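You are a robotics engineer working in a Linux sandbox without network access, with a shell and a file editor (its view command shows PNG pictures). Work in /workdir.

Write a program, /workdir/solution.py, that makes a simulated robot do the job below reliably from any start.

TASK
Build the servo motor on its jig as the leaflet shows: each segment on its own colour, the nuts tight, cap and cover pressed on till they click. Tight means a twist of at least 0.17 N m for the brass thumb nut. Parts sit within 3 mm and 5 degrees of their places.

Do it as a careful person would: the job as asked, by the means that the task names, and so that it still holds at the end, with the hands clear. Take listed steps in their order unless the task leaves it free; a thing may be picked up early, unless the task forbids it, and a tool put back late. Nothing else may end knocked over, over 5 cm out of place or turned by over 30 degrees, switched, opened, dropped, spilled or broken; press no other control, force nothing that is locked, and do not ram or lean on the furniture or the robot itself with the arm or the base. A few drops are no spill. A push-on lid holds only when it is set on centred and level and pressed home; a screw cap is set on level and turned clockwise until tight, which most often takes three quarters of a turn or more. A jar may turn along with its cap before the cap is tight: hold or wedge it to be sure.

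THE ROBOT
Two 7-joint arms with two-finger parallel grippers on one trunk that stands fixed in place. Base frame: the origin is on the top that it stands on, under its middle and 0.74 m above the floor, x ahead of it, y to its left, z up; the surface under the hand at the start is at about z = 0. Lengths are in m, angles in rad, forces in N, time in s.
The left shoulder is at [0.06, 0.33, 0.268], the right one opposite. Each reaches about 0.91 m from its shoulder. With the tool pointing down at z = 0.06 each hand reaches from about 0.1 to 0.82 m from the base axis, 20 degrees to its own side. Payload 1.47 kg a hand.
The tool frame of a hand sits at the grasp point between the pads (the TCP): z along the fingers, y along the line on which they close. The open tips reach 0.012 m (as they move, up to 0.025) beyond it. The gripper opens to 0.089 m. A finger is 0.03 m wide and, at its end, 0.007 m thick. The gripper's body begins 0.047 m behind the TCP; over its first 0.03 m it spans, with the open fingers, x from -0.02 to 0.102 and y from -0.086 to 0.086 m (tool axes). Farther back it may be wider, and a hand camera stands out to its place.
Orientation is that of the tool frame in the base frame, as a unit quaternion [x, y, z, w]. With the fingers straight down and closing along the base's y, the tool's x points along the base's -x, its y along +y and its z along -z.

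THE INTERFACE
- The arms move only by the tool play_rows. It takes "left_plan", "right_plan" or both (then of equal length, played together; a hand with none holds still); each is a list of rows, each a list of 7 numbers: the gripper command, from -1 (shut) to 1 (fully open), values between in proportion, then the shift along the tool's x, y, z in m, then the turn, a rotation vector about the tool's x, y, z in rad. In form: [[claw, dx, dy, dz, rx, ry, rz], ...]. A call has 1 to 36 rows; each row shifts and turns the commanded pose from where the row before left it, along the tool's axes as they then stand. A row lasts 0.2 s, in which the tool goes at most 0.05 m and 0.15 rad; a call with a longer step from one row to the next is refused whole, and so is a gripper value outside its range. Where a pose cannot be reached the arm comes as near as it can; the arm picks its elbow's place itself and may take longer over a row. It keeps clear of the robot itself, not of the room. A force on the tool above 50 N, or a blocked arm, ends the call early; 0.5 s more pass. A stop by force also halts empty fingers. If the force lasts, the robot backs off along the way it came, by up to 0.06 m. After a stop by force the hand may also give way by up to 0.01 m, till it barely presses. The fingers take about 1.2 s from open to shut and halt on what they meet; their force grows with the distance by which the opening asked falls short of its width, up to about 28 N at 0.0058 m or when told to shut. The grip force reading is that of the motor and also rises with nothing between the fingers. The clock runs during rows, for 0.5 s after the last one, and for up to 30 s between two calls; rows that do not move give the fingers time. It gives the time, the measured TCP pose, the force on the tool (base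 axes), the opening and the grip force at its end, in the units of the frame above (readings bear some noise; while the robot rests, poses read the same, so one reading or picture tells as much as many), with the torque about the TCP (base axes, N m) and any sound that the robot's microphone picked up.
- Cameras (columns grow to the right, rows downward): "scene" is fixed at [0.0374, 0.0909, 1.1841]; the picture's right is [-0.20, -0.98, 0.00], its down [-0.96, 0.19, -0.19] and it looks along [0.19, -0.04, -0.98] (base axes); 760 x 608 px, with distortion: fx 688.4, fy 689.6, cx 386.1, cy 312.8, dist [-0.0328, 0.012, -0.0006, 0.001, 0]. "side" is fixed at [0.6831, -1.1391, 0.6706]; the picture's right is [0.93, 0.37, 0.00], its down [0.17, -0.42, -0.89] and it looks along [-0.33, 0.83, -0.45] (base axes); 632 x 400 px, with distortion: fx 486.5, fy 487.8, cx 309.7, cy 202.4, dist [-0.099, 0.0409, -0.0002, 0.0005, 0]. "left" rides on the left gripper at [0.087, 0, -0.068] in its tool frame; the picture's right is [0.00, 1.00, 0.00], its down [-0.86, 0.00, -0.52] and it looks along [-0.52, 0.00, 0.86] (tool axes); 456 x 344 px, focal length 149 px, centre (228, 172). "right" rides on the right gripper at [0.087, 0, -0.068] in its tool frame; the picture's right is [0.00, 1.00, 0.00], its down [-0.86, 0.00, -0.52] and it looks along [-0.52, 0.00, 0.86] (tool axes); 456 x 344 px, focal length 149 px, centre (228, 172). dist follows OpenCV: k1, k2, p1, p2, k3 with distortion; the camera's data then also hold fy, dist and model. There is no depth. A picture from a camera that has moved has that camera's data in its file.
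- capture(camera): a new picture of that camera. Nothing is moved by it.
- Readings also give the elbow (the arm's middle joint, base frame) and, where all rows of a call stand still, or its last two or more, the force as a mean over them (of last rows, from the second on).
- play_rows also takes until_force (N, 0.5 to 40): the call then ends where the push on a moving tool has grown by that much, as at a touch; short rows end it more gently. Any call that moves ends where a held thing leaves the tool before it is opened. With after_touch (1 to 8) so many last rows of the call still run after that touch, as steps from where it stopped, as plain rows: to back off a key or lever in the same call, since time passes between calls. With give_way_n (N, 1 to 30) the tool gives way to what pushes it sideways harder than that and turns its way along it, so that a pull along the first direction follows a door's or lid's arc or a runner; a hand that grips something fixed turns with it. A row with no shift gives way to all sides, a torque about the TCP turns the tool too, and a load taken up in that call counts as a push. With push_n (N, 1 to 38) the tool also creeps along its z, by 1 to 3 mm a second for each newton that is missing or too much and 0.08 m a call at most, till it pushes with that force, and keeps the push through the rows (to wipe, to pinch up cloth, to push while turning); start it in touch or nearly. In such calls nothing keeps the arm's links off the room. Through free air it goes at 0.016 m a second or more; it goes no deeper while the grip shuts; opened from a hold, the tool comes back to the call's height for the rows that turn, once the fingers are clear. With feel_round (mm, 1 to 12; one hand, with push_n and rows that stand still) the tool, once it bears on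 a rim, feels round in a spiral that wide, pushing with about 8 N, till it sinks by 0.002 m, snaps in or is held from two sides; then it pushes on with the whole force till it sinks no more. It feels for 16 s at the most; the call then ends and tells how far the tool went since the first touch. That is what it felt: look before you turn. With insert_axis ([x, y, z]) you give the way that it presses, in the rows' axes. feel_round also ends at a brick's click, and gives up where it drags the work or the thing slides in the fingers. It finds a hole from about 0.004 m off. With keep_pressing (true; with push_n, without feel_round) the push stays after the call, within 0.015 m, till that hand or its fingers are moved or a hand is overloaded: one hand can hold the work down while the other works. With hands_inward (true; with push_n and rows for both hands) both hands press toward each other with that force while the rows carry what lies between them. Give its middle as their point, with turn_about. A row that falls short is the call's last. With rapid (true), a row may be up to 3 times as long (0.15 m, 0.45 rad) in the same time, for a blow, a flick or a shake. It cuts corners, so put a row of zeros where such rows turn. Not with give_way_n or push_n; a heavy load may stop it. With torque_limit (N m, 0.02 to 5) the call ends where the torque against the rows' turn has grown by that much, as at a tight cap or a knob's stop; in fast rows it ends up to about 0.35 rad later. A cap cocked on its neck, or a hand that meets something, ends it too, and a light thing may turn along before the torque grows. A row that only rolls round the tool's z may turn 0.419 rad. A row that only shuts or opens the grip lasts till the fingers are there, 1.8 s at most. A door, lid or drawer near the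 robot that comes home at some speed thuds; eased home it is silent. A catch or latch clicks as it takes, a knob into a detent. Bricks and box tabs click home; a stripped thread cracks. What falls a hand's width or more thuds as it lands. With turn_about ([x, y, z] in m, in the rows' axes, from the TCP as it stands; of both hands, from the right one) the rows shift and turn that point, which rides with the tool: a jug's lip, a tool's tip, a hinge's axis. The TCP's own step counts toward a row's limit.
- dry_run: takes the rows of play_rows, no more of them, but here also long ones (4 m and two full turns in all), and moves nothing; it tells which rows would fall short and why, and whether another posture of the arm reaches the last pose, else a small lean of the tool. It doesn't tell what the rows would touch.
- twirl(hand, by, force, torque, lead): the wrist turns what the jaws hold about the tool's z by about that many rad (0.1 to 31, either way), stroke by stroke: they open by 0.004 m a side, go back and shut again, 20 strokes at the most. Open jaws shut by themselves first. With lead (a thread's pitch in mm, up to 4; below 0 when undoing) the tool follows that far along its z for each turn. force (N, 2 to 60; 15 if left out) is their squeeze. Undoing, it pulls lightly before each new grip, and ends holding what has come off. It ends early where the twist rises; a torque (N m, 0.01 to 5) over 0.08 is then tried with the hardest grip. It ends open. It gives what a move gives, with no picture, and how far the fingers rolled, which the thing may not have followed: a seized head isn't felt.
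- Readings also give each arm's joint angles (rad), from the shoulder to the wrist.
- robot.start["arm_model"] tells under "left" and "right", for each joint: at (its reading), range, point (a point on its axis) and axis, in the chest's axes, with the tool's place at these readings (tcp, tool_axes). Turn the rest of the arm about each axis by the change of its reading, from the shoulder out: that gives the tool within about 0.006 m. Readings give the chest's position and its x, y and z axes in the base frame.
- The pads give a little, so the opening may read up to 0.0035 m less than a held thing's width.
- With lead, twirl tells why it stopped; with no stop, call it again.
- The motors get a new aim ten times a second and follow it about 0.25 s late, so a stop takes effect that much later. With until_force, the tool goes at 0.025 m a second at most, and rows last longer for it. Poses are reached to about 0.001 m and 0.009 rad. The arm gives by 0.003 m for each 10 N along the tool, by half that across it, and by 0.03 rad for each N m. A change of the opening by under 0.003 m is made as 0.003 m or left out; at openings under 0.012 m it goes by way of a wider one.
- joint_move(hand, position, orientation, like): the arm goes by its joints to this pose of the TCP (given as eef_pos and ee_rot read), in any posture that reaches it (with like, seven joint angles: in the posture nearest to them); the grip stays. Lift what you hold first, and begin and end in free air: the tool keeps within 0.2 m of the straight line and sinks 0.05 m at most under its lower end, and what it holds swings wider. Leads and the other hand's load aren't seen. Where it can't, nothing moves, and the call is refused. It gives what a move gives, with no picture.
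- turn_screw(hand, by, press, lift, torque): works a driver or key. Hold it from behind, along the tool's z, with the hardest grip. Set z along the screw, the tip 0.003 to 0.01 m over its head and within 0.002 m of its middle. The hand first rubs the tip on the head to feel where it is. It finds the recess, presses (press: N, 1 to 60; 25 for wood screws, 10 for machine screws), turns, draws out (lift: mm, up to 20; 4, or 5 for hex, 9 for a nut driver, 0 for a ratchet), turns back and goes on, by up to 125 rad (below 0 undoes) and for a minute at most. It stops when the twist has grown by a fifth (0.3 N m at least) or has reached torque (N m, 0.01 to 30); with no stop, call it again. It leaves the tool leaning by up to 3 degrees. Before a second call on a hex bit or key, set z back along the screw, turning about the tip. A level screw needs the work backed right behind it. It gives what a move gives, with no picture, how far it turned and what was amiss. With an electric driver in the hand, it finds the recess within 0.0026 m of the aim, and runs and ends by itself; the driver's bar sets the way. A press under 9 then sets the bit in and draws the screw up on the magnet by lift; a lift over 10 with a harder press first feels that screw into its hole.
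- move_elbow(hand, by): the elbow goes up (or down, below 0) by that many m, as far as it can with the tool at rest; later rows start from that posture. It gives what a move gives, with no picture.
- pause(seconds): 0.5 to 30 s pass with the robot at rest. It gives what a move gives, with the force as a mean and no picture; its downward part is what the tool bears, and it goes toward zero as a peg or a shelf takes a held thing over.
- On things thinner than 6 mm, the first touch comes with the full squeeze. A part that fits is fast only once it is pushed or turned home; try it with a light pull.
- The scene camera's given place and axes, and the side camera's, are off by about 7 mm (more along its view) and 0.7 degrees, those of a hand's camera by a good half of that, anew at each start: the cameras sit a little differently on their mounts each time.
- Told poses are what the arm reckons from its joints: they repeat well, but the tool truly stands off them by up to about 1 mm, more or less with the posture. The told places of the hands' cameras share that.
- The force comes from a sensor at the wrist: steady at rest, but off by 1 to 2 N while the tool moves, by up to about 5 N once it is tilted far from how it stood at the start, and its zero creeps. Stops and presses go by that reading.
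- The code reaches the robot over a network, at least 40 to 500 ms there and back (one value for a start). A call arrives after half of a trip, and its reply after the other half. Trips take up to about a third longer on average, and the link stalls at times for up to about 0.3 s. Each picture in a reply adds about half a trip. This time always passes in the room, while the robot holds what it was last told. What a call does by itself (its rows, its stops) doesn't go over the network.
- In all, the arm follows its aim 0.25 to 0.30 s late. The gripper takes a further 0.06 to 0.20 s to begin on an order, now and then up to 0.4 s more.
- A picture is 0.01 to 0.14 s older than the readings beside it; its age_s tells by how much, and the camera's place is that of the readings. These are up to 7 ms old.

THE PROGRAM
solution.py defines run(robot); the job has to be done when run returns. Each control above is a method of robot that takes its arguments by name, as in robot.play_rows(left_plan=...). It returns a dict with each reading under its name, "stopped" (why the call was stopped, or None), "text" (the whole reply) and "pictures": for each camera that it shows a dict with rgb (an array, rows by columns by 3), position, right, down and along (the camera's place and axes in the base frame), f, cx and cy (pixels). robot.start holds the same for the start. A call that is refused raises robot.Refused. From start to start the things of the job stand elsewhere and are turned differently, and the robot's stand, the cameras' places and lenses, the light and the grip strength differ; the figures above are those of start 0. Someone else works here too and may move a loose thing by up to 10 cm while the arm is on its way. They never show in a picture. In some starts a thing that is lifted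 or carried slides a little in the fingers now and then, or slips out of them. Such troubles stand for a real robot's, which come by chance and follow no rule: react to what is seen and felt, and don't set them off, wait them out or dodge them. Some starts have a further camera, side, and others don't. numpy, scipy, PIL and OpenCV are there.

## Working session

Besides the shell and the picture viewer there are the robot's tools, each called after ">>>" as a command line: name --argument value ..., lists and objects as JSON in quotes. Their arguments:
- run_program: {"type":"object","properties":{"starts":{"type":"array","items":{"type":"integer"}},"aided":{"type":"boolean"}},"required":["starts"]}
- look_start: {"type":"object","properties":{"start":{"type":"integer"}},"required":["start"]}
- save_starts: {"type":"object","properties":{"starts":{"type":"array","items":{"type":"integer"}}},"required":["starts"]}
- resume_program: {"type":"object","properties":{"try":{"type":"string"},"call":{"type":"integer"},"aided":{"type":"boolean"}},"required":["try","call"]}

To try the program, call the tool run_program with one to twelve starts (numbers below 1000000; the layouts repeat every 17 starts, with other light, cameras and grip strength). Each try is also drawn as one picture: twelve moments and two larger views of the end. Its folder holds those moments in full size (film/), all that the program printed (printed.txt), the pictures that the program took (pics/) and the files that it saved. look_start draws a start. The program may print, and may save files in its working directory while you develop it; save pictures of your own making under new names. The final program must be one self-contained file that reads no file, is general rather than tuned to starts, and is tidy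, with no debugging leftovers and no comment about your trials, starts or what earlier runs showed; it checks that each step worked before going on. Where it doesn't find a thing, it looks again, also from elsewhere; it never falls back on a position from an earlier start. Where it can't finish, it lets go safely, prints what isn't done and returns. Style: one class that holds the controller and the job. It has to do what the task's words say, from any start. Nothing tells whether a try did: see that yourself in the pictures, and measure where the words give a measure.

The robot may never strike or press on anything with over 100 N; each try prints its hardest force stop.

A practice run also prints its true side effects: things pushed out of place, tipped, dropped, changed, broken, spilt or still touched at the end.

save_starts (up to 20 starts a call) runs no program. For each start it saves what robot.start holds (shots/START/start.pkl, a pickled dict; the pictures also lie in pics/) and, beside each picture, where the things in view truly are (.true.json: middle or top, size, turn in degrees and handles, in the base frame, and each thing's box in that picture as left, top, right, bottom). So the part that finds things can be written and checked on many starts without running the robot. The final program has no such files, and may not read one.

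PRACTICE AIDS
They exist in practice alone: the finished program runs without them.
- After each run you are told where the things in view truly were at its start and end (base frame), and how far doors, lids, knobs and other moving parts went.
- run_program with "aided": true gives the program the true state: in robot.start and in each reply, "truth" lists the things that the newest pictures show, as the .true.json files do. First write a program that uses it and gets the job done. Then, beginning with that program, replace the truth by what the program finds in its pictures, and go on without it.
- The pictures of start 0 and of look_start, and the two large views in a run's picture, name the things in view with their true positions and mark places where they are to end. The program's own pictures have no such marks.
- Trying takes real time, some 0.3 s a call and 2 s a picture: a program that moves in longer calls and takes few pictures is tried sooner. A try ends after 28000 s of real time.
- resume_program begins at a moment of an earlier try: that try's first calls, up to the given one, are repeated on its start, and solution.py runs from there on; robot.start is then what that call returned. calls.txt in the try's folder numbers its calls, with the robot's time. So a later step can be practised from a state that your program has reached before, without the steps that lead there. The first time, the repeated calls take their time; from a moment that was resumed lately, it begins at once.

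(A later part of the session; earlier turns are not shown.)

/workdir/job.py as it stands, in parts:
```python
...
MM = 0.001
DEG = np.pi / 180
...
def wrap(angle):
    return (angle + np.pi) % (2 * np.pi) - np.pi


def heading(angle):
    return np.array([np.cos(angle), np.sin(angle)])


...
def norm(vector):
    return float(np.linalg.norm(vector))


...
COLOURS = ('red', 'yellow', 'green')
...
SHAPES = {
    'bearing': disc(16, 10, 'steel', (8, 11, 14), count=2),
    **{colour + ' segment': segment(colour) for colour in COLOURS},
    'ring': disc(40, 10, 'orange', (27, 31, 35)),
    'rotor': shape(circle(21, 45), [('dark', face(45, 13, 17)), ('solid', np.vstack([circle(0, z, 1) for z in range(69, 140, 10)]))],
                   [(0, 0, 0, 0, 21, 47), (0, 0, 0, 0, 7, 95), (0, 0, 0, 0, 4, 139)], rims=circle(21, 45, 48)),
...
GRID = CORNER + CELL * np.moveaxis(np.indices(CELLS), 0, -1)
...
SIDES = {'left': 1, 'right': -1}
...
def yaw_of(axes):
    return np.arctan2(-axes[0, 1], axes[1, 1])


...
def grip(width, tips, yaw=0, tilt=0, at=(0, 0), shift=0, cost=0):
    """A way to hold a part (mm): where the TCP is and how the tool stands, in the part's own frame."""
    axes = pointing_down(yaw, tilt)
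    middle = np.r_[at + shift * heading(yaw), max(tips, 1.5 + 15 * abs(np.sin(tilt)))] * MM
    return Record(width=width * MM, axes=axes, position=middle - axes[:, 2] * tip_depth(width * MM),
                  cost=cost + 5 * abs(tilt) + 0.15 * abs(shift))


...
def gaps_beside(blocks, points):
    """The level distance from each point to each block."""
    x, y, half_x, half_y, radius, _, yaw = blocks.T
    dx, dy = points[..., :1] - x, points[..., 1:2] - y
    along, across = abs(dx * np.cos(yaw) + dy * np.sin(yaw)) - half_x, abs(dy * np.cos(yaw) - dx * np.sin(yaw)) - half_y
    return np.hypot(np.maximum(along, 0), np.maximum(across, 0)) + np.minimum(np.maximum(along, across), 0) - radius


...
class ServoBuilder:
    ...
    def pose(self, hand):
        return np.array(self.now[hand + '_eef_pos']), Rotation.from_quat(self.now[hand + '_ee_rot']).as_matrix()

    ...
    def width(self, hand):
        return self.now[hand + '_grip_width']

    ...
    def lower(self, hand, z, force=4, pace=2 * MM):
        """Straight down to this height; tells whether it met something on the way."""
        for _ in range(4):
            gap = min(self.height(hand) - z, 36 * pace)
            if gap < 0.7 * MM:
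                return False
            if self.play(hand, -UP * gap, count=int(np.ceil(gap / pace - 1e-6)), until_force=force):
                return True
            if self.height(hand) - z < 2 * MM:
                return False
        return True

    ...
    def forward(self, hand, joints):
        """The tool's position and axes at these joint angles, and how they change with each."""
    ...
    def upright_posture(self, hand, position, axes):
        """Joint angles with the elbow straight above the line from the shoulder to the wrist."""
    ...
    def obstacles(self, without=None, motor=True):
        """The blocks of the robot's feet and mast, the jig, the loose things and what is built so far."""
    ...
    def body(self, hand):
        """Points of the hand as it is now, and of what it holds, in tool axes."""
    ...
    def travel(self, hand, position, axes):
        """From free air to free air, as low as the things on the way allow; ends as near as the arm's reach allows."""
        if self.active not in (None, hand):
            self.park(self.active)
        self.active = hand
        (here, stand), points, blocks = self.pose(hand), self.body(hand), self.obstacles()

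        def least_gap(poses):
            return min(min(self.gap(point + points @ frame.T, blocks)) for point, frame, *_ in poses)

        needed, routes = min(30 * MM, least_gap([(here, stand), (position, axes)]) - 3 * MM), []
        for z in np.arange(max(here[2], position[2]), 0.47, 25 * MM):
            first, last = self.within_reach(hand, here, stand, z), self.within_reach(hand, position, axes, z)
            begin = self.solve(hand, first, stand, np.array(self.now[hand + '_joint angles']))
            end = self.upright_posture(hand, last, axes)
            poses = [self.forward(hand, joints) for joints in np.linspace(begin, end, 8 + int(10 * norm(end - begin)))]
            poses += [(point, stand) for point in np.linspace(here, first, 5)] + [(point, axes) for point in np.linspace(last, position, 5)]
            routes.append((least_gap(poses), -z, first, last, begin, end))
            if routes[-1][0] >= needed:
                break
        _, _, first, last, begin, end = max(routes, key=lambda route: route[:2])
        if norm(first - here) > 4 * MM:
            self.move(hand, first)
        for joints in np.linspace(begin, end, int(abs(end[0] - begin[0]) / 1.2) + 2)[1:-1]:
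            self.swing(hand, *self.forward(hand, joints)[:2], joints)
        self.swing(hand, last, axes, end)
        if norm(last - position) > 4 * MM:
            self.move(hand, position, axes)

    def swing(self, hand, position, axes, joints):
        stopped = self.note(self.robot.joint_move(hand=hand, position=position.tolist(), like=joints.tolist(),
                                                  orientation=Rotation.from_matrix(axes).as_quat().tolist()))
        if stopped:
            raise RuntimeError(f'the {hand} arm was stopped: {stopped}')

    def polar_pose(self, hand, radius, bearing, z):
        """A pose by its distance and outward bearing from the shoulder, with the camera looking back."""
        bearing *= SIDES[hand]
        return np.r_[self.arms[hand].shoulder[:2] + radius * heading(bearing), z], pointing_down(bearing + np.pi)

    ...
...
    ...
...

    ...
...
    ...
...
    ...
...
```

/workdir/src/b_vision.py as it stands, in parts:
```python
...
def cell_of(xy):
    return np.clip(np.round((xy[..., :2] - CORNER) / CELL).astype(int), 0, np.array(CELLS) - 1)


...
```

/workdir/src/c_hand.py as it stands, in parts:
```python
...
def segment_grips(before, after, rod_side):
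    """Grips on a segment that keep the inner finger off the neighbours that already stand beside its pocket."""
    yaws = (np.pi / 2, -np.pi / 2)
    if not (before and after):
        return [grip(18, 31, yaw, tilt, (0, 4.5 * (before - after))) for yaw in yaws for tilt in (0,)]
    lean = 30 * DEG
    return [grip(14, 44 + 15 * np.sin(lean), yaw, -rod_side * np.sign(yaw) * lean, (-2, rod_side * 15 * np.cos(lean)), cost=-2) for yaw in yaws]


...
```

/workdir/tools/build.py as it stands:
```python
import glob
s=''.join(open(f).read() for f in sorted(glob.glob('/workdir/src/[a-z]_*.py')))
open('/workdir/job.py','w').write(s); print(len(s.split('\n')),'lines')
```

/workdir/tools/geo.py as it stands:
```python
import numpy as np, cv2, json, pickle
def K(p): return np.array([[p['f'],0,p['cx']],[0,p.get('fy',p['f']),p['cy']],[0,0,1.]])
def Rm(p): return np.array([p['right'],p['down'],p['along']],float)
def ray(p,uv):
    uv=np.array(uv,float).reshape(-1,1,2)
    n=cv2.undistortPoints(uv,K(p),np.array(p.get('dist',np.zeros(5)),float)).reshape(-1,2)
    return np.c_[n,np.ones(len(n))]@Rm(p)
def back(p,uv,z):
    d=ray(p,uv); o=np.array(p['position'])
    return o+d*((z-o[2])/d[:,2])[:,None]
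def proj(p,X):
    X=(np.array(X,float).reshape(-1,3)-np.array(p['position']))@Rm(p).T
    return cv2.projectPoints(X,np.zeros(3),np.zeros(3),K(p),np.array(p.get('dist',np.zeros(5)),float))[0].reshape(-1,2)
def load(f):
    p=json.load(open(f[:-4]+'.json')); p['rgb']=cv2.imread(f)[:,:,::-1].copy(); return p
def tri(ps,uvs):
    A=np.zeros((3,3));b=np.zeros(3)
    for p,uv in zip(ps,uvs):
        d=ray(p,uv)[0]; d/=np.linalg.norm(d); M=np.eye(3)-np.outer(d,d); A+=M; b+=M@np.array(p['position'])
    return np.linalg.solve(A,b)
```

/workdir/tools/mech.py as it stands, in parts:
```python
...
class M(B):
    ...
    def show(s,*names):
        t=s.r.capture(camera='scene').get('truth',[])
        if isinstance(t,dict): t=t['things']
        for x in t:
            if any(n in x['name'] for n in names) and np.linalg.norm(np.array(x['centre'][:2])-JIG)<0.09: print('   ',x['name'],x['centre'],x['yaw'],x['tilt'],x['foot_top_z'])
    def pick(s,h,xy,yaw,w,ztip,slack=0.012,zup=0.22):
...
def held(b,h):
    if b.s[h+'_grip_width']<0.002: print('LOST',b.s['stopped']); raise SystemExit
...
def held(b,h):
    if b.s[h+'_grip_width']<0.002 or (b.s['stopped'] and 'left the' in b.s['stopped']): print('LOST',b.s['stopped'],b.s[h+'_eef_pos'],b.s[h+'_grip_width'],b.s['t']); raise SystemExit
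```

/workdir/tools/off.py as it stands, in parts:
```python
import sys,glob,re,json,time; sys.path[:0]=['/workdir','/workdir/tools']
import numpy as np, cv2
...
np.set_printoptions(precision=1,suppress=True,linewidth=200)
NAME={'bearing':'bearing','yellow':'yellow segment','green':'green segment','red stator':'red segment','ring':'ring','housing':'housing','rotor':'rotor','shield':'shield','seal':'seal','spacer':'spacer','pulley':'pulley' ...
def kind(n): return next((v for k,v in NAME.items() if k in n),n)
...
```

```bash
        self.jig[hand], self.mounts[hand][:] = numbers[:3], numbers[3:]
        return views

    def read_colours(self, views):
        """The colour of each pocket: the two of each colour that suit the pictures best."""
        spots = np.vstack([circle(3, 28, 6, (31, 0)), circle(2.5, 12, 4, (55, 0))])
        spots = placed(around(spots, POCKETS), next(iter(self.jig.values()))).reshape(len(POCKETS), -1, 5)
        votes = {colour: sum(sample(likeness(view.raw, colour), project(view, spots)).mean(1) for view in views) for colour in COLOURS}
        return max(set(itertools.permutations(COLOURS * 2)), key=lambda order: sum(votes[colour][k] for k, colour in enumerate(order)))

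    def off_fixtures(self):
        """The cells in which a loose part can stand."""
        fixed = np.vstack([blocks_at(JIG, next(iter(self.jig.values())))[:1], self.obstacles()[[0, 2, 4]]])
        return gaps_beside(fixed, GRID).min(2) > 3 * MM

    def get_bearings(self):
        """Finds the jig, its colours, the parts and the fixed things round them."""
        self.map_room(np.zeros(CELLS, 'f4'))
        for hand in SIDES:
            self.move(hand, np.r_[self.pose(hand)[0][:2], 0.36])
        self.park('right')
        views = self.survey()
        found = sightings(views, JIG, np.ones(CELLS), most=4)
        if not found or found[0][0] < 0.07:
            raise RuntimeError('the jig is not to be seen')
        self.map_room(carve(views))
        close = [view for hand in ('right', 'left') for view in self.calibrate(hand, found[0][1])]
        self.colours = self.read_colours(close)
        self.loose = recognise(views + close, {kind: model.count for kind, model in SHAPES.items()}, self.off_fixtures())
        heights = carve(views + close)
        for block in self.obstacles()[6:]:
            heights[gaps_beside(block[None], GRID)[..., 0] < 20 * MM] = 0
        self.map_room(heights)

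    def take_stock(self, views, region):
        """Brings the list of loose parts up to date within a region of the bench."""
        inside = [part for part in self.loose if part.lost or region[tuple(cell_of(part.pose))]]
        wanted = {kind: model.count - sum(part.kind == kind and not any(part is other for other in inside) for part in self.loose + self.built)
                  for kind, model in SHAPES.items()}
        for seen in recognise(views, {kind: count for kind, count in wanted.items() if count}, region & self.off_fixtures(), least=0.25):
            known = [part for part in inside if part.kind == seen.kind]
            if known:
                old = min(known, key=lambda part: norm(part.pose[:2] - seen.pose[:2]))
                inside, self.loose = ([part for part in parts if part is not old] for parts in (inside, self.loose))
            self.loose.append(seen)

    def candidates(self, kind):
        """The loose parts of a kind; looks for them again, near their last place and then everywhere, if none is known."""
        def known():
            return [part for part in self.loose if part.kind == kind and not part.lost]

        for part in [part for part in self.loose if part.lost]:
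            hand = min(SIDES, key=lambda hand: abs(norm(part.pose[:2] - self.arms[hand].shoulder[:2]) - 0.4))
            views = self.views_round(hand, part.pose[:2], ((0, 0.3), (-1.8, 0.24), (1.8, 0.24)))
            self.take_stock(views, np.linalg.norm(GRID - part.pose[:2], axis=2) < 0.22)
        if not known():
            self.take_stock(self.survey(), np.ones(CELLS, bool))
        if not known():
            raise RuntimeError(f'the {kind} is not to be seen')
        return known()

    def inspect(self, hand, part, yaw):
        """Looks at a part from straight above, or as nearly as the arm can, and gives it its exact pose."""
        model, stations = SHAPES[part.kind], []
        for away, share, tilt in itertools.product((0, 0.8, -0.8, 1.6, -1.6, 2.4, -2.4), (1, 0.5, 0), (0, -0.25, 0.25)):
            axes = pointing_down(yaw + away, tilt)
            position = np.r_[part.pose[:2] - share * (axes @ CAMERA)[:2], model.top + 55 * MM]
            stations.append((0.3 * abs(away) + 3 * (1 - share) + 4 * abs(tilt) + self.strain(hand, position, axes, 20 * MM) / 2, position, axes))
        for rank, (cost, position, axes) in enumerate(sorted(stations, key=lambda station: station[0])[:12]):
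            position = self.hover(hand, position, axes)
            to_room = self.gap(position + self.body(hand) @ axes.T, self.obstacles())[1]
            stations[rank] = (cost + 15 * (position[2] - model.top) + 10 * ramp(to_room, 25 * MM, 0) + self.strain(hand, position, axes, 0) / 2, position, axes)
        _, position, axes = min(stations[:12], key=lambda station: station[0])
        self.travel(hand, position, axes)
        view = self.look(hand)
        pose, score = settle([view], model, part.pose[:2])
        turns = (0, np.pi) if model.period > np.pi else (0,)
        fits = [fit_edges([view], model.rims, pose + (0, 0, flip), (3 * MM, 3 * MM, 10 * DEG * bool(model.period)), (4, 3, 2, 1.5)) for flip in turns]
        numbers, agreement = max(fits, key=lambda fit: fit[1])
        if score < 0.2 or agreement < 0.45:
            part.lost = True
            raise RuntimeError(f'the {part.kind} is no longer where it was seen')
        part.pose = numbers[:3]
E
cat > src/f_job.py <<'E'

    # ------------------------------------------------------------ choosing a grip

    def seat_pose(self, hand, job, yaw):
        x, y, turned = self.jig[hand]
        return np.r_[(x, y) + turn(UP * turned)[:2, :2] @ job.at, turned + yaw]

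    def choose(self, parts, grips, seats, foot):
        """The cheapest way to take one of the parts and hold it at one of the seats (poses by hand), or None."""
        best = None
        for hold, part, hand in itertools.product(sorted(grips, key=lambda hold: hold.cost), parts, SIDES):
            if best and hold.cost > best.cost:
                break
            model, spare = SHAPES[part.kind], 0.2 * (hand != self.active)
            blocks = self.obstacles(without=part)
            turns = np.arange(0, 2 * np.pi - 0.01, model.period) if model.period else ANY_YAW
            take, turned = min((self.awkwardness(hand, *hold_pose(hold, part.pose + (0, 0, angle), part.foot), hold.width + 10 * MM, blocks), angle)
                               for angle in turns)
            if take + hold.cost >= (best.cost if best else np.inf):
                continue
            blocks = self.obstacles(without=part, motor=foot == 0)
            put, seat = min(((self.awkwardness(hand, *hold_pose(hold, seat, foot), hold.width + 6 * MM, blocks), seat) for seat in seats[hand]),
                            key=lambda option: option[0])
            cost = hold.cost + take + put + spare
            if cost < (best.cost if best else np.inf):
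                best = Record(cost=cost, hand=hand, part=part, grip=hold, turned=turned, seat=seat)
        return best

    def plan(self, parts, job):
        return self.choose(parts, job.grips, {hand: [self.seat_pose(hand, job, yaw) for yaw in job.yaws] for hand in SIDES}, job.release)

    def free_spots(self, near, without=None):
        """A few open places on the mat that suit both arms, the best first."""
        spots = GRID[::7, ::7].reshape(-1, 2)
        reach = np.array([np.linalg.norm(spots - arm.shoulder[:2], axis=1) for arm in self.arms.values()])
        spots = spots[(reach.min(0) > 0.25) & (reach.max(0) < 0.62)]
        room = np.minimum(gaps_beside(self.obstacles(without), spots).min(1), self.room[tuple(cell_of(spots).T)][:, 0])
        return spots[np.argsort(0.05 * np.linalg.norm(spots - near, axis=1) - np.minimum(room, 0.11))[:12:4]]

    def plan_relay(self, parts, job):
        """A way to move one of the parts to an open place from which it can be brought to the jig, or None."""
        options = []
        for part in parts:
            model, home = SHAPES[part.kind], part.pose
            for spot, yaw in itertools.product(self.free_spots(home[:2], part), np.arange(0, model.period or 1, 45 * DEG)[:8 if model.period else 1]):
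                part.pose = np.r_[spot, yaw]
                onward = self.plan([part], job)
                options += [(onward.cost, part, part.pose)] if onward else []
            part.pose = home
        ways = []
        for cost, part, pose in sorted(options, key=lambda option: option[0])[:4]:
            seats = [pose + (0, 0, angle) for angle in (np.arange(0, 6.2, SHAPES[part.kind].period) if SHAPES[part.kind].period else ANY_YAW)]
            way = self.choose([part], job.spare_grips, dict.fromkeys(SIDES, seats), 0)
            ways += [(way.cost + cost, way)] if way else []
        return min(ways, key=lambda way: way[0])[1] if ways else None

    # ------------------------------------------------------------ taking and putting

    def take(self, way):
        """Closes the fingers on a part whose exact pose is known, and lifts it."""
        hand, part, hold = way.hand, way.part, way.grip
        pose = part.pose + (0, 0, way.turned)
        position, axes = hold_pose(hold, pose, part.foot)
        self.set_opening(hand, hold.width + 10 * MM)
        above = self.hover(hand, position, axes)
        self.travel(hand, above, axes)
        self.steady(hand, above - UP * 8 * MM, axes)
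        if self.lower(hand, position[2] + 2 * MM, force=6, pace=4 * MM):
            part.lost = True
            raise RuntimeError(f'the fingers met something on their way down to the {part.kind}')
        self.steady(hand, position, axes, drop=1.2 * MM)
        width = self.set_opening(hand, hold.width - 1.5 * MM if part.kind == 'seal' else 0)
        if abs(width - hold.width + MM) > 3.5 * MM:
            self.set_opening(hand, hold.width + 10 * MM)
            part.lost = True
            raise RuntimeError(f'the fingers did not close on the {part.kind}')
        miss = (self.pose(hand)[0] - position) @ axes * (1, 0, 1)
        self.loose = [other for other in self.loose if other is not part]
        self.held = Record(hand=hand, part=part, grip=Record(width=hold.width, axes=hold.axes, position=hold.position + hold.axes @ miss))
        self.rise(hand)

    def bring_over(self, seat, entry):
        """Carries the held part to just above the height at which it may first touch."""
        hand = self.held.hand
        position, axes = hold_pose(self.held.grip, seat, entry + 3 * MM)
        above = self.hover(hand, position + UP * 6 * MM, axes)
        self.travel(hand, above, axes)
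        if above[2] > position[2] + 15 * MM:
            self.steady(hand, above - UP * 6 * MM, axes)
            if self.lower(hand, position[2] + 5 * MM, force=5, pace=4 * MM):
                return
        self.steady(hand, position, axes)

    def foot_height(self):
        return self.height(self.held.hand) - self.held.grip.position[2]

    def let_go(self, parts, seat, foot):
        """Opens the fingers a little and enters the part in a list at its new place."""
        held, self.held = self.held, None
        self.set_opening(held.hand, held.grip.width + 6 * MM)
        held.part.pose, held.part.foot = seat, foot
        parts.append(held.part)

    def put_down(self, seat):
        hand = self.held.hand
        self.bring_over(seat, 2 * MM)
        self.lower(hand, self.held.grip.position[2] - 3 * MM, force=3, pace=1.5 * MM)
        self.let_go(self.loose, seat, 0)
        self.rise(hand)

    def fetch(self, job):
        """Ends holding a part for this step, by way of an open place if no hand can bring it straight; gives its seat."""
        for _ in range(6):
            parts = self.candidates(job.kind)
            for looked in range(4):
                way = self.plan(parts, job)
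                direct = way is not None and way.cost < 9
                way = way if direct else self.plan_relay(parts, job) or way
                if not way:
                    raise RuntimeError(f'no hand can take the {job.kind}')
                if way.part.seen_by == way.hand:
                    break
                self.inspect(way.hand, way.part, yaw_of(hold_pose(way.grip, way.part.pose + (0, 0, way.turned))[1]))
                way.part.seen_by, parts = way.hand, [way.part]
            way.part.seen_by = None
            self.take(way)
            if norm(way.seat[:2] - self.jig[way.hand][:2]) < 80 * MM:
                return way.seat
            self.put_down(way.seat)
        raise RuntimeError(f'no hand can bring the {job.kind} to the jig')

    def insert(self, job, seat):
        """Lowers the held part into its seat, feeling round in small steps wherever it is caught."""
        hand, hold = self.held.hand, self.held.grip
        position, axes = hold_pose(hold, seat, job.release)
        self.bring_over(seat, job.entry)
        beyond = 2.5 * MM if job.release == job.foot else 0
        for offset in PROBES:
            if offset != (0, 0):
                self.move(hand, self.pose(hand)[0] + UP * 3 * MM)
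                self.steady(hand, np.r_[position[:2] + offset, self.height(hand) - MM], axes, drop=MM)
            self.lower(hand, position[2] - beyond, pace=1.8 * MM)
            if self.foot_height() < job.release + 2 * MM:
                return
        raise RuntimeError(f'the {job.kind} does not go into its place')

    def feel_top(self, hand, job, seat, force=4):
        """The height of the part's foot, from where the fingertips meet its top."""
        top, width = SHAPES[job.kind].top, job.felt * MM
        here, axes = self.pose(hand)
        clear = max(job.release, job.foot + 6 * MM) + top + 8 * MM + tip_depth(width)
        self.move(hand, np.r_[here[:2], max(clear, here[2])])
        self.set_opening(hand, width)
        spot = here[:2] if job.kind == 'housing' else seat[:2]
        self.move(hand, np.r_[spot, clear], pointing_down(yaw_of(axes)))
        self.lower(hand, job.foot + top + tip_depth(width) - 3 * MM - force * 0.3 * MM, force)
        return self.height(hand) - tip_depth(width) - top

    def fit(self, job):
        """One try at one step."""
        seat = self.fetch(job)
        hand = self.held.hand
        self.insert(job, seat)
        if job.press:
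            for force in (10, 20, 30):
                self.lower(hand, self.height(hand) - 12 * MM, force, pace=MM)
                if 'snap' in self.now['text'] or 'click' in self.now['text']:
                    break
        if job.kind == 'nut':
            self.let_go(self.built, seat, job.foot)
            self.spin(hand, 27)
        else:
            self.let_go(self.built, seat, job.foot)
        if job.felt is not None:
            foot = self.feel_top(hand, job, seat, 10)
            print('felt', job.kind, round((foot - job.foot) / MM, 1))
        self.rise(hand)

    def spin(self, hand, angle, torque=0.07):
        """Turns the nut between the fingers clockwise by so much, or until it takes this twist; tells whether it did."""
        while angle > 0.5:
            stopped = self.note(self.robot.twirl(hand=hand, by=angle, torque=torque, lead=1.0))
            self.opening[hand] = self.width(hand)
            angle -= abs(self.now['fingers rolled'])
            print('twirl', self.now['fingers rolled'], self.now['strokes'], stopped)
            if 'twist' in stopped or 'too hard' in stopped:
                return True
            if 'nothing' in stopped or self.now['fingers rolled'] == 0:
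                raise RuntimeError('the fingers found no nut to turn')
        return False

    def tighten(self):
        nuts = [part for part in self.built if part.kind == 'nut']
        for torque in (0.07, 0.22, 0.22):
            for nut in nuts:
                hold = grip(24, 4)
                _, hand, yaw = min((self.awkwardness(hand, *hold_pose(hold, np.r_[nut.pose[:2], yaw], 0.106), 36 * MM, self.obstacles(nut))
                                    + (hand != self.active), hand, yaw) for hand in SIDES for yaw in ANY_YAW)
                rod = min(RODS, key=lambda rod: norm(self.jig[hand][:2] + 54 * MM * heading(rod + self.jig[hand][2]) - nut.pose[:2]))
                position, axes = hold_pose(hold, np.r_[self.jig[hand][:2] + 54 * MM * heading(rod + self.jig[hand][2]), yaw], 0.106)
                self.set_opening(hand, 34 * MM)
                above = self.hover(hand, position, axes)
                self.travel(hand, above, axes)
                self.steady(hand, above - UP * 8 * MM, axes)
                self.lower(hand, position[2], force=6, pace=4 * MM)
                self.spin(hand, 25, torque)
                self.rise(hand)

    def recover(self):
        """Back to empty hands in free air."""
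        if self.active:
            self.rise(self.active)
        if self.held:
            self.put_down(np.r_[self.free_spots(self.pose(self.active)[0][:2])[0], yaw_of(self.pose(self.active)[1]) - yaw_of(self.held.grip.axes)])

    def do(self, job):
        for attempt in range(4):
            try:
                return self.fit(job)
            except (RuntimeError, self.robot.Refused) as trouble:
                print(f'{job.kind}: {trouble}')
                self.recover()
        raise RuntimeError(f'the {job.kind} could not be fitted')

    def segment_step(self, pocket, filled):
        grips = segment_grips((pocket - 1) % 6 in filled, (pocket + 1) % 6 in filled, 1 if pocket % 2 else -1)
        job = step(self.colours[pocket] + ' segment', grips, 28, 34, 32 * heading(POCKETS[pocket]), POCKETS[pocket:pocket + 1])
        job.spare_grips = grips_across(18, 31, (np.pi / 2, -np.pi / 2), shifts=(0, 5, -5))
        return job

    def segment_steps(self):
        """The segments in turn round the jig, ending at the pocket whose segment is easiest to hold aslant."""
        def cost(pocket):
            job = self.segment_step(pocket, range(6))
            way = self.plan(self.candidates(job.kind), job)
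            return way.cost if way else np.inf

        last = min(range(6), key=cost)
        order = [(last + 1 + k) % 6 for k in range(6)]
        return [self.segment_step(pocket, order[:k]) for k, pocket in enumerate(order)]

    def build(self):
        self.get_bearings()
        between_rods = np.arange(6) * 60 * DEG
        self.do(step('bearing', grips_across(32, 5, shifts=(0, 4, -4)), 28, 34, release=30, felt=0))
        for job in self.segment_steps():
            self.do(job)
        self.do(step('ring', grips_across(80, 2, shifts=(0,)), 75, 79, yaws=between_rods))
        self.do(step('rotor', grips_across(12, 78, shifts=(0,)), 29, 85))
        self.do(step('housing', grips_across(7, 58, tilts=(0,), shifts=(0,), at=(0, 43.3)), 28, 85, yaws=between_rods[::2] - 30 * DEG, release=56, felt=0))
        self.do(step('bearing', grips_across(32, 2, tilts=(0,)), 92, 168, release=98, felt=15))
        self.do(step('shield', grips_across(38.7, 17, yaws=np.arange(8) * 15 * DEG, shifts=(0,)), 92, 168, yaws=RODS))
        for rod in RODS:
            self.do(step('nut', grips_across(24, 3, tilts=(0,), shifts=(0,)), 111.5, 117, 54 * heading(rod), rod + np.array([0, np.pi])))
        self.tighten()
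        self.do(step('seal', grips_across(26, 4), 114, 168, release=117, felt=15))
        self.do(step('spacer', grips_across(18, 3), 126, 168))
        self.do(step('pulley', grips_across(34.8, 8), 136, 168))
        self.do(step('cover', grips_across(40, 6, yaws=(0,), tilts=(0, -0.2), shifts=(0,)), 31, 36, (-67.3, 0), (0,), press=1))
        self.do(step('cap', grips_across(15.6, 5), 160, 168, press=1))
        self.park(self.active)


def run(robot):
    ServoBuilder(robot).build()
E
python3 - <<'E'
s=open('/workdir/src/a_head.py').read()
s=s.replace("def norm(vector)","def heading3(angle):\n    return np.r_[heading(angle), 0]\n\n\ndef norm(vector)")
open('/workdir/src/a_head.py','w').write(s)
s=open('/workdir/src/b_vision.py').read()
s=s.replace("Record(kind=kind, pose=pose, score=score)","Record(kind=kind, pose=pose, foot=0, lost=False, seen_by=None)")
open('/workdir/src/b_vision.py','w').write(s)
s=open('/workdir/src/c_hand.py').read()
s=s.replace("""    return Record(kind=kind, grips=grips, foot""","""    first = grips[0]
    spare = grips_across(first.width / MM, (first.position[2] - tip_depth(first.width)) / MM, sorted({round(yaw_of(hold.axes), 6) for hold in grips}), at=first.position[:2] / MM)
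    return Record(kind=kind, grips=grips, spare_grips=spare, foot""")
open('/workdir/src/c_hand.py','w').write(s)
E
python3 tools/build.py
```

```text
1105 lines
```

```bash
cd /workdir && cat > tools/dev.py <<'E'
"""dev wrapper: logs calls and (aided) truth comparisons"""
import sys,time,json,pickle,traceback,re
sys.path[:0]=['/workdir','/workdir/tools']
import numpy as np, cv2, shutil
shutil.copy('/workdir/job.py','job_used.py')
import job
from job import *
np.set_printoptions(precision=1,suppress=True,linewidth=220)
LOG=open('log.txt','w',buffering=1); OUT=[]
def log(*a): print(*a,file=LOG)
def say(*a): log('##',*a); OUT.append(' '.join(map(str,a)))
job.print=say
NAME={'bearing':'bearing','yellow':'yellow segment','green':'green segment','red stator':'red segment','bus ring':'ring','housing':'housing','rotor':'rotor','shield':'shield','seal':'seal','spacer':'spacer','pulley':'pulley','nut':'nut','cover':'cover','cap':'cap'}
def kind(n): return next((v for k,v in NAME.items() if k in n),n)
def tpose(t):
    k=kind(t['name']); c=np.array(t['centre'][:2]); y=t['yaw']*DEG
    if k=='shield': y+=np.pi/2; c=c-0.0087*heading(y)
    if k=='cover': y+=np.pi/2
    return np.r_[c,y]
class Proxy:
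    def __init__(s,r): s.r=r; s.start=r.start; s.Refused=r.Refused; s.n=0; s.truth=[]
    def __getattr__(s,name):
        f=getattr(s.r,name)
        def g(**k):
            s.n+=1
            try: o=f(**k)
            except s.r.Refused as e: log(s.n,name,'REFUSED',e,{a:np.round(b,3).tolist() if a!='hand' else b for a,b in k.items() if 'plan' not in a}); raise
            if name=='capture':
                t=o.get('truth',[]); s.truth=t['things'] if isinstance(t,dict) else t; s.pic=o['pictures']; log(s.n,'capture',k['camera']); return o
            if name=='dry_run': log(s.n,name,o['text']); return o
            h=k.get('hand') or ('left' if 'left_plan' in k else 'right')
            R=Rotation.from_quat(o[h+'_ee_rot']).as_matrix()
            ex=[l for l in o['text'].split('\n') if not l.startswith(('left','right','chest','t:','stops so','stopped'))]
            log(s.n,f"t={o['t']:.0f}",name[:5],h[0],np.array(o[h+'_eef_pos'])*1000,f"y={yaw_of(R)/DEG:.0f} w={o[h+'_grip_width']*1000:.1f} F={o[h+'_wrist_force']}",
                {a:b for a,b in k.items() if a in('until_force','push_n','feel_round','by','torque')} or '',np.round(o[h+'_joint angles'],1).tolist() if name=='joint_move' else '',re.sub(r'; the commanded.*|stopped in | \((left|right) hand\)','',o['stopped'] or '').replace('the force on the tool changed by as much as was asked','TOUCH'),*ex)
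            return o
        return g
class Dev(ServoBuilder):
    peek=True; n=0
    def true(s,k,near,hand=None,name=None):
        if hand:
            p=s.robot.capture(camera=hand)['pictures'][hand]
            if name: s.save(p,name,hand)
        c=[t for t in s.robot.truth if kind(t['name'])==k]
        return min(c,key=lambda t:norm(np.array(t['centre'][:len(near)])-near)) if c else None
    def save(s,p,name,hand):
        name=f'{s.robot.n:04d}_{name}'.replace(' ','_'); cv2.imwrite(name+'.png',p['rgb'][:,:,::-1])
        P,R=s.pose(hand); j={k:(x.tolist() if hasattr(x,'tolist') else x) for k,x in p.items() if k!='rgb'}|dict(tcp=P.tolist(),axes=R.tolist(),mount=s.mounts[hand].tolist(),hand=hand,truth=s.robot.truth,width=s.width(hand),jig=s.jig[hand].tolist() if hand in s.jig else None)
        if s.held: j|=dict(kind=s.held.part.kind,gp=s.held.grip.position.tolist(),ga=s.held.grip.axes.tolist())
        json.dump(j,open(name+'.json','w'))
    def look(s,hand):
        v=super().look(hand); s.save(s.robot.pic[hand],'look',hand); return v
    def get_bearings(s):
        super().get_bearings()
        log('## jig',{h:(j*[1000,1000,1/DEG]) for h,j in s.jig.items()},{h:m*1000 for h,m in s.mounts.items()},s.colours,len(s.loose),'parts')
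    def inspect(s,hand,part,yaw):
        p0=part.pose.copy()
        try: super().inspect(hand,part,yaw)
        finally:
            t=s.true(part.kind,part.pose[:2])
            if t: log('## inspect',part.kind,hand,'shift',(part.pose-p0)[:2]*1000,'err',(part.pose-tpose(t))[:2]*1000,round(wrap(part.pose[2]-tpose(t)[2])/DEG,1) if SHAPES[part.kind].period else '',t['tilt'])
    def inhand(s,tag):
        h=s.held.hand; P,R=s.pose(h); k=s.held.part.kind; g=s.held.grip
        c=P+R@((np.array([0,0,SHAPES[k].top/2])-g.position)@g.axes)
        t=s.true(k,c,h,tag+'_'+k)
        if t:
            e=(np.r_[tpose(t)[:2],t['centre'][2]]-c)@R*1000; log('##',tag,k,'inhand err',e,'tilt',t['tilt'])
            if norm(e)>2.2 or t['tilt']>2: OUT.append(f"[{tag} {k} {e} tilt {t['tilt']}]")
    def take(s,way):
        log('## take',way.part.kind,way.hand,'cost',round(way.cost,1),'gripcost',round(way.grip.cost,1),'seat',way.seat*[1000,1000,1/DEG])
        super().take(way)
        if s.peek: s.inhand('lifted')
    def bring_over(s,seat,entry):
        super().bring_over(seat,entry)
        if s.peek: s.inhand('over')
    def put_down(s,seat):
        OUT.append(f'[put down {s.held.part.kind}]'); super().put_down(seat)
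    def fit(s,j):
        log('## ==== STEP',j.kind,'call',s.robot.n); 
        try: pickle.dump({k:v for k,v in s.__dict__.items() if k not in('robot','room','now')},open(f'state_{s.robot.n:04d}.pkl','wb'))
        except Exception as e: log('nopickle',e)
        super().fit(j)
        if s.peek:
            p=s.built[-1]; t=s.true(p.kind,np.r_[p.pose[:2],p.foot],s.active,'done_'+p.kind)
            if t:
                e=(tpose(t)-p.pose)[:2]*1000; dz=(t['foot_top_z'][0]-j.foot)*1000; log('## done',j.kind,e,'dz',round(dz),'tilt',t['tilt'])
                if norm(e)>2.5 or (abs(dz)>1.5 and j.kind!='nut') or t['tilt']>2: OUT.append(f"[done {j.kind} {e} dz {dz:.0f} tilt {t['tilt']}]")
    def map_room(s,heights):
        super().map_room(heights); np.save('heights.npy',heights.astype('f2'))
def main(robot,body=lambda b:b.build(),peek=True):
    t=time.time(); b=Dev(Proxy(robot)); b.peek=peek and 'truth' in robot.start
    try: body(b)
    except Exception: log(traceback.format_exc()); OUT.append('EXC '+traceback.format_exc()[-260:])
    print(' | '.join(OUT)[-1500:]); print('built',len(b.built),'calls',b.robot.n,'sim',b.now['t'],'real',round(time.time()-t))
def restore(b,d,n):
    st=pickle.load(open(f'/workdir/runs/{d}/state_{n:04d}.pkl','rb')); b.__dict__.update(st); b.map_room(np.load(f'/workdir/runs/{d}/heights.npy').astype('f4')); b.robot.n=n
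E
cat > solution.py <<'E'
import sys; sys.path.insert(0,'/workdir/tools')
import dev
def run(robot): dev.main(robot)
E
cat > /tmp/t6.py <<'E'
import sys; sys.path.insert(0,'/workdir/tools')
from off import *
import pickle
cal=pickle.load(open('/workdir/v/survey_cal.pkl','rb')); det={r[0]:r[1] for r in pickle.load(open('/workdir/v/det.pkl','rb'))}; HH=pickle.load(open('/workdir/v/H.pkl','rb'))
class Fake(ServoBuilder):
    def get_bearings(s): pass
    def tighten(s): pass
    def park(s,h): pass
    def do(s,job):
        t=time.time(); parts=s.candidates(job.kind); w=s.plan(parts,job); txt=''
        if not w or w.cost>9:
            r=s.plan_relay(parts,job); txt=f'{job.kind}: direct {w and round(w.cost,1)} relay {r and (r.hand,round(r.cost,1))}'
            if r: r.part.pose=r.seat; w=s.plan([r.part],job)
        if w and (w.cost>4 or txt): txt+=f' {job.kind} {w.hand[0]} {w.cost:.1f}/{w.grip.cost:.1f}'
        if time.time()-t>3: txt+=f' ({time.time()-t:.0f}s)'
        if txt: print('   ',txt)
        if w: s.loose=[p for p in s.loose if p is not w.part]; w.part.pose=w.seat; w.part.foot=job.foot; s.built.append(w.part); s.active=w.hand
for lay in range(17):
    b=Fake(Record(start=pickle.load(open(f'/workdir/shots/{lay}/start.pkl','rb'))))
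    b.jig={h:cal[lay][1] for h in SIDES}; b.colours=[c for c in COLOURS*2]
    b.loose=[Record(kind=t.kind,pose=t.pose,foot=0,lost=False,seen_by=None) for t in det[lay]]
    H=HH[lay]
    for block in b.obstacles()[6:]: H[gaps_beside(block[None], GRID)[..., 0] < 20 * MM] = 0
    b.map_room(H); t=time.time(); print('layout',lay); b.build()
    if lay==0:
        print(time.time()-t)
        for h in SIDES:
            p,R=b.polar_pose(h,.4,.5,.2); q=b.upright_posture(h,p,R); print(np.round(q,2).tolist(),(b.forward(h,q)[0]-p)*1000)
E
python3 /tmp/t6.py 2>&1 | head -120
```

```text
layout 0
    green segment: direct None relay ('left', np.float64(3.2)) green segment l 0.9/0.0
    red segment: direct None relay None
2.4466140270233154
[-0.5, -0.2, 0.0, 2.34, -0.0, 1.0, -0.0] [0. 0. 0.]
[-0.5, -0.2, 0.0, 2.34, 0.0, 1.0, 0.0] [-0. -0.  0.]
layout 1
    red segment: direct None relay None
    bearing: direct None relay ('left', np.float64(2.4)) bearing r 0.0/0.0
    spacer: direct None relay None
layout 2
    red segment: direct None relay None
    cover: direct 13.4 relay ('right', np.float64(1.2)) cover r 1.3/0.0
layout 3
    red segment: direct None relay None
    bearing: direct 12.0 relay ('right', np.float64(1.9)) bearing r 0.0/0.0
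layout 4
    red segment: direct None relay None
    bearing: direct 12.9 relay ('right', np.float64(1.9)) bearing r 0.0/0.0
    cover: direct None relay ('right', np.float64(1.1)) cover r 2.0/0.0
layout 5
    red segment: direct None relay None
     nut r 5.7/0.0
layout 6
    red segment: direct None relay None
    bearing: direct 14.2 relay ('left', np.float64(3.0)) bearing l 0.0/0.0
     nut l 5.8/0.0
layout 7
    red segment: direct None relay None
    cover: direct None relay None
layout 8
    green segment: direct None relay ('left', np.float64(2.1)) green segment l 0.9/0.0
    red segment: direct None relay None
     nut l 7.8/0.0
    nut: direct 12.1 relay ('left', np.float64(1.2)) nut l 0.1/0.0
layout 9
    green segment: direct None relay ('left', np.float64(1.8)) green segment r 1.1/0.0
    red segment: direct None relay None
    nut: direct 14.3 relay ('left', np.float64(2.1)) nut r 0.1/0.0
layout 10
    green segment: direct None relay None
    red segment: direct None relay None
    bearing: direct None relay ('right', np.float64(1.9)) bearing r 0.0/0.0
layout 11
    red segment: direct None relay None
    nut: direct 12.8 relay ('left', np.float64(3.0)) nut l 0.1/0.0
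    cover: direct None relay None
layout 12
    red segment: direct None relay None
    nut: direct 12.5 relay ('left', np.float64(9.9)) nut l 0.1/0.0
layout 13
    yellow segment: direct 9.6 relay ('left', np.float64(1.6)) yellow segment l 0.1/0.0
    red segment: direct None relay None
layout 14
    red segment: direct None relay None
    nut: direct None relay ('right', np.float64(2.2)) nut l 0.1/0.0
layout 15
    red segment: direct None relay None
    nut: direct None relay ('right', np.float64(2.1)) nut l 0.1/0.0
layout 16
    yellow segment: direct 12.5 relay ('left', np.float64(5.3)) yellow segment r 0.1/0.0
    yellow segment: direct 14.6 relay ('left', np.float64(4.7)) yellow segment l 0.1/0.0
    red segment: direct None relay None
```

```bash
cd /workdir && python3 - <<'E'
s=open('/workdir/src/c_hand.py').read()
s=s.replace("""    lean = 30 * DEG
    return [grip(14, 44 + 15 * np.sin(lean), yaw, -rod_side * np.sign(yaw) * lean, (-2, rod_side * 15 * np.cos(lean)), cost=-2) for yaw in yaws]""","""    lean = 26 * DEG
    return [grip(14, 44.2 + 15 * np.sin(lean), yaw, -rod_side * np.sign(yaw) * lean, (-2, rod_side * (15 * np.cos(lean) - 5.5)), cost=-2)
            for yaw in yaws]""")
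open('/workdir/src/c_hand.py','w').write(s)
s=open('/tmp/t6.py').read()
s=s.replace("""            if r: r.part""","""            p=(w or r or Record(part=parts[0])).part; txt+=f' at {p.pose*[1000,1000,57.3]} r={[round(norm(p.pose[:2]-a.shoulder[:2]),2) for a in s.arms.values()]} near={gaps_beside(s.obstacles(p),p.pose[:2]).min()*1000:.0f} room={s.room[tuple(cell_of(p.pose))][[0,3,6]]*1000}'
            if r: r.part""")
open('/tmp/t6.py','w').write(s)
E
python3 tools/build.py; python3 /tmp/t6.py 2>&1 | sed 's/np.float64//g' | head -120
```

```text
1106 lines
layout 0
    green segment: direct None relay ('left', (3.2)) at [441.5  -6.  330. ] r=[0.51, 0.5] near=26 room=[ 88.8 103.1 126.1] green segment l 0.9/0.0
1.9859015941619873
[-0.5, -0.2, 0.0, 2.34, -0.0, 1.0, -0.0] [0. 0. 0.]
[-0.5, -0.2, 0.0, 2.34, 0.0, 1.0, 0.0] [-0. -0.  0.]
layout 1
    bearing: direct None relay ('left', (2.4)) at [147.5 432.    0. ] r=[0.13, 0.77] near=67 room=[65.7 72.7 72.7] bearing r 0.0/0.0
    spacer: direct None relay None at [242.5  90.    0. ] r=[0.3, 0.46] near=7 room=[246.2 247.5 247.5]
layout 2
    cover: direct 13.4 relay ('right', (1.2)) at [203.5 244.   -4.9] r=[0.17, 0.59] near=99 room=[109.9 109.9 109.9] cover r 1.3/0.0
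layout 3
    bearing: direct 12.0 relay ('right', (1.9)) at [165. 234.   0.] r=[0.14, 0.57] near=74 room=[72.7 72.7 72.7] bearing r 0.0/0.0
layout 4
    bearing: direct 12.9 relay ('right', (1.9)) at [ 165.  -233.5    0. ] r=[0.57, 0.14] near=75 room=[77.2 77.2 77.2] bearing r 0.0/0.0
    cover: direct None relay ('right', (1.1)) at [140.  -42.    7.3] r=[0.38, 0.3] near=65 room=[ 97.6 136.4 136.4] cover r 2.0/0.0
layout 5
     nut r 5.7/0.0
layout 6
    bearing: direct 14.2 relay ('left', (2.9)) at [175.5 358.5   0. ] r=[0.12, 0.7] near=51 room=[56.9 60.3 60.3] bearing l 0.0/0.0
     nut l 5.8/0.0
layout 7
    cover: direct None relay None at [ 96.5 -14.   64.9] r=[0.35, 0.32] near=43 room=[43.5 92.9 92.9]
layout 8
    green segment: direct None relay ('right', (2.5)) at [441.5  45.5  17.2] r=[0.48, 0.54] near=23 room=[ 77.4 100.3 134.3] green segment l 0.2/0.0
     red segment l 8.0/0.3
     nut l 7.8/0.0
    nut: direct 12.1 relay ('left', (1.2)) at [ 184. -249.    0.] r=[0.59, 0.15] near=80 room=[87.9 87.9 88.6] nut l 0.1/0.0
layout 9
    green segment: direct None relay ('left', (2.0)) at [137.5  36.5  18.2] r=[0.3, 0.37] near=52 room=[ 88.2 103.1 106. ] green segment r 0.9/0.0
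    nut: direct 14.3 relay ('left', (2.1)) at [ 135.5 -232.     0. ] r=[0.57, 0.12] near=56 room=[62.4 62.4 62.4] nut r 0.1/0.0
layout 10
    green segment: direct None relay None at [ 196.  -114.    -9.6] r=[0.46, 0.26] near=8 room=[188.8 221.4 228. ]
    bearing: direct None relay ('right', (1.9)) at [ 82.5 -63.5   0. ] r=[0.39, 0.27] near=49 room=[ 61.6  94.3 100.9] bearing r 0.0/0.0
layout 11
    red segment: direct None relay ('left', (12.4)) at [594.5 239.5 273.2] r=[0.54, 0.78] near=273 room=[59.8 60.2 60.2] red segment r 1.9/0.3
    nut: direct 12.8 relay ('left', (3.0)) at [ 172.5 -331.     0. ] r=[0.67, 0.11] near=45 room=[43.  43.  45.8] nut l 0.1/0.0
    cover: direct None relay None at [ 91.5 235.5  17.5] r=[0.1, 0.57] near=32 room=[39.7 40.1 40.1]
layout 12
    nut: direct 12.5 relay ('left', (9.9)) at [ 430.5 -102.5    0. ] r=[0.57, 0.43] near=21 room=[ 77.4 100.3 126.1] nut l 0.1/0.0
layout 13
    yellow segment: direct 9.6 relay ('left', (1.6)) at [ 439.5 -137.   285. ] r=[0.6, 0.43] near=31 room=[ 77.4  97.4 120.3] yellow segment l 0.1/0.0
layout 14
    red segment: direct 11.4 relay None at [ 93.5  16.5 168.2] r=[0.32, 0.35] near=40 room=[28.7 31.5 56.2] red segment r 11.4/0.3
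    nut: direct None relay ('right', (2.2)) at [  84.  -468.5    0. ] r=[0.8, 0.14] near=73 room=[ 77.4 123.2 123.2] nut l 0.1/0.0
layout 15
    yellow segment: direct None relay ('left', (1.2)) at [243.5 402.  270. ] r=[0.2, 0.75] near=124 room=[143.5 226.3 258.9] yellow segment l 1.0/0.0
    nut: direct None relay ('right', (2.1)) at [ 163. -436.    0.] r=[0.77, 0.15] near=80 room=[ 80.9 238.2 238.2] nut l 0.1/0.0
layout 16
    yellow segment: direct 13.2 relay ('left', (3.3)) at [578.  141.5 153.2] r=[0.55, 0.7] near=115 room=[49.9 49.9 49.9] yellow segment r 0.9/0.0
    yellow segment: direct 14.6 relay ('left', (4.7)) at [175.  347.5 113.6] r=[0.12, 0.69] near=48 room=[60.2 62.8 66.9] yellow segment l 0.1/0.0
```

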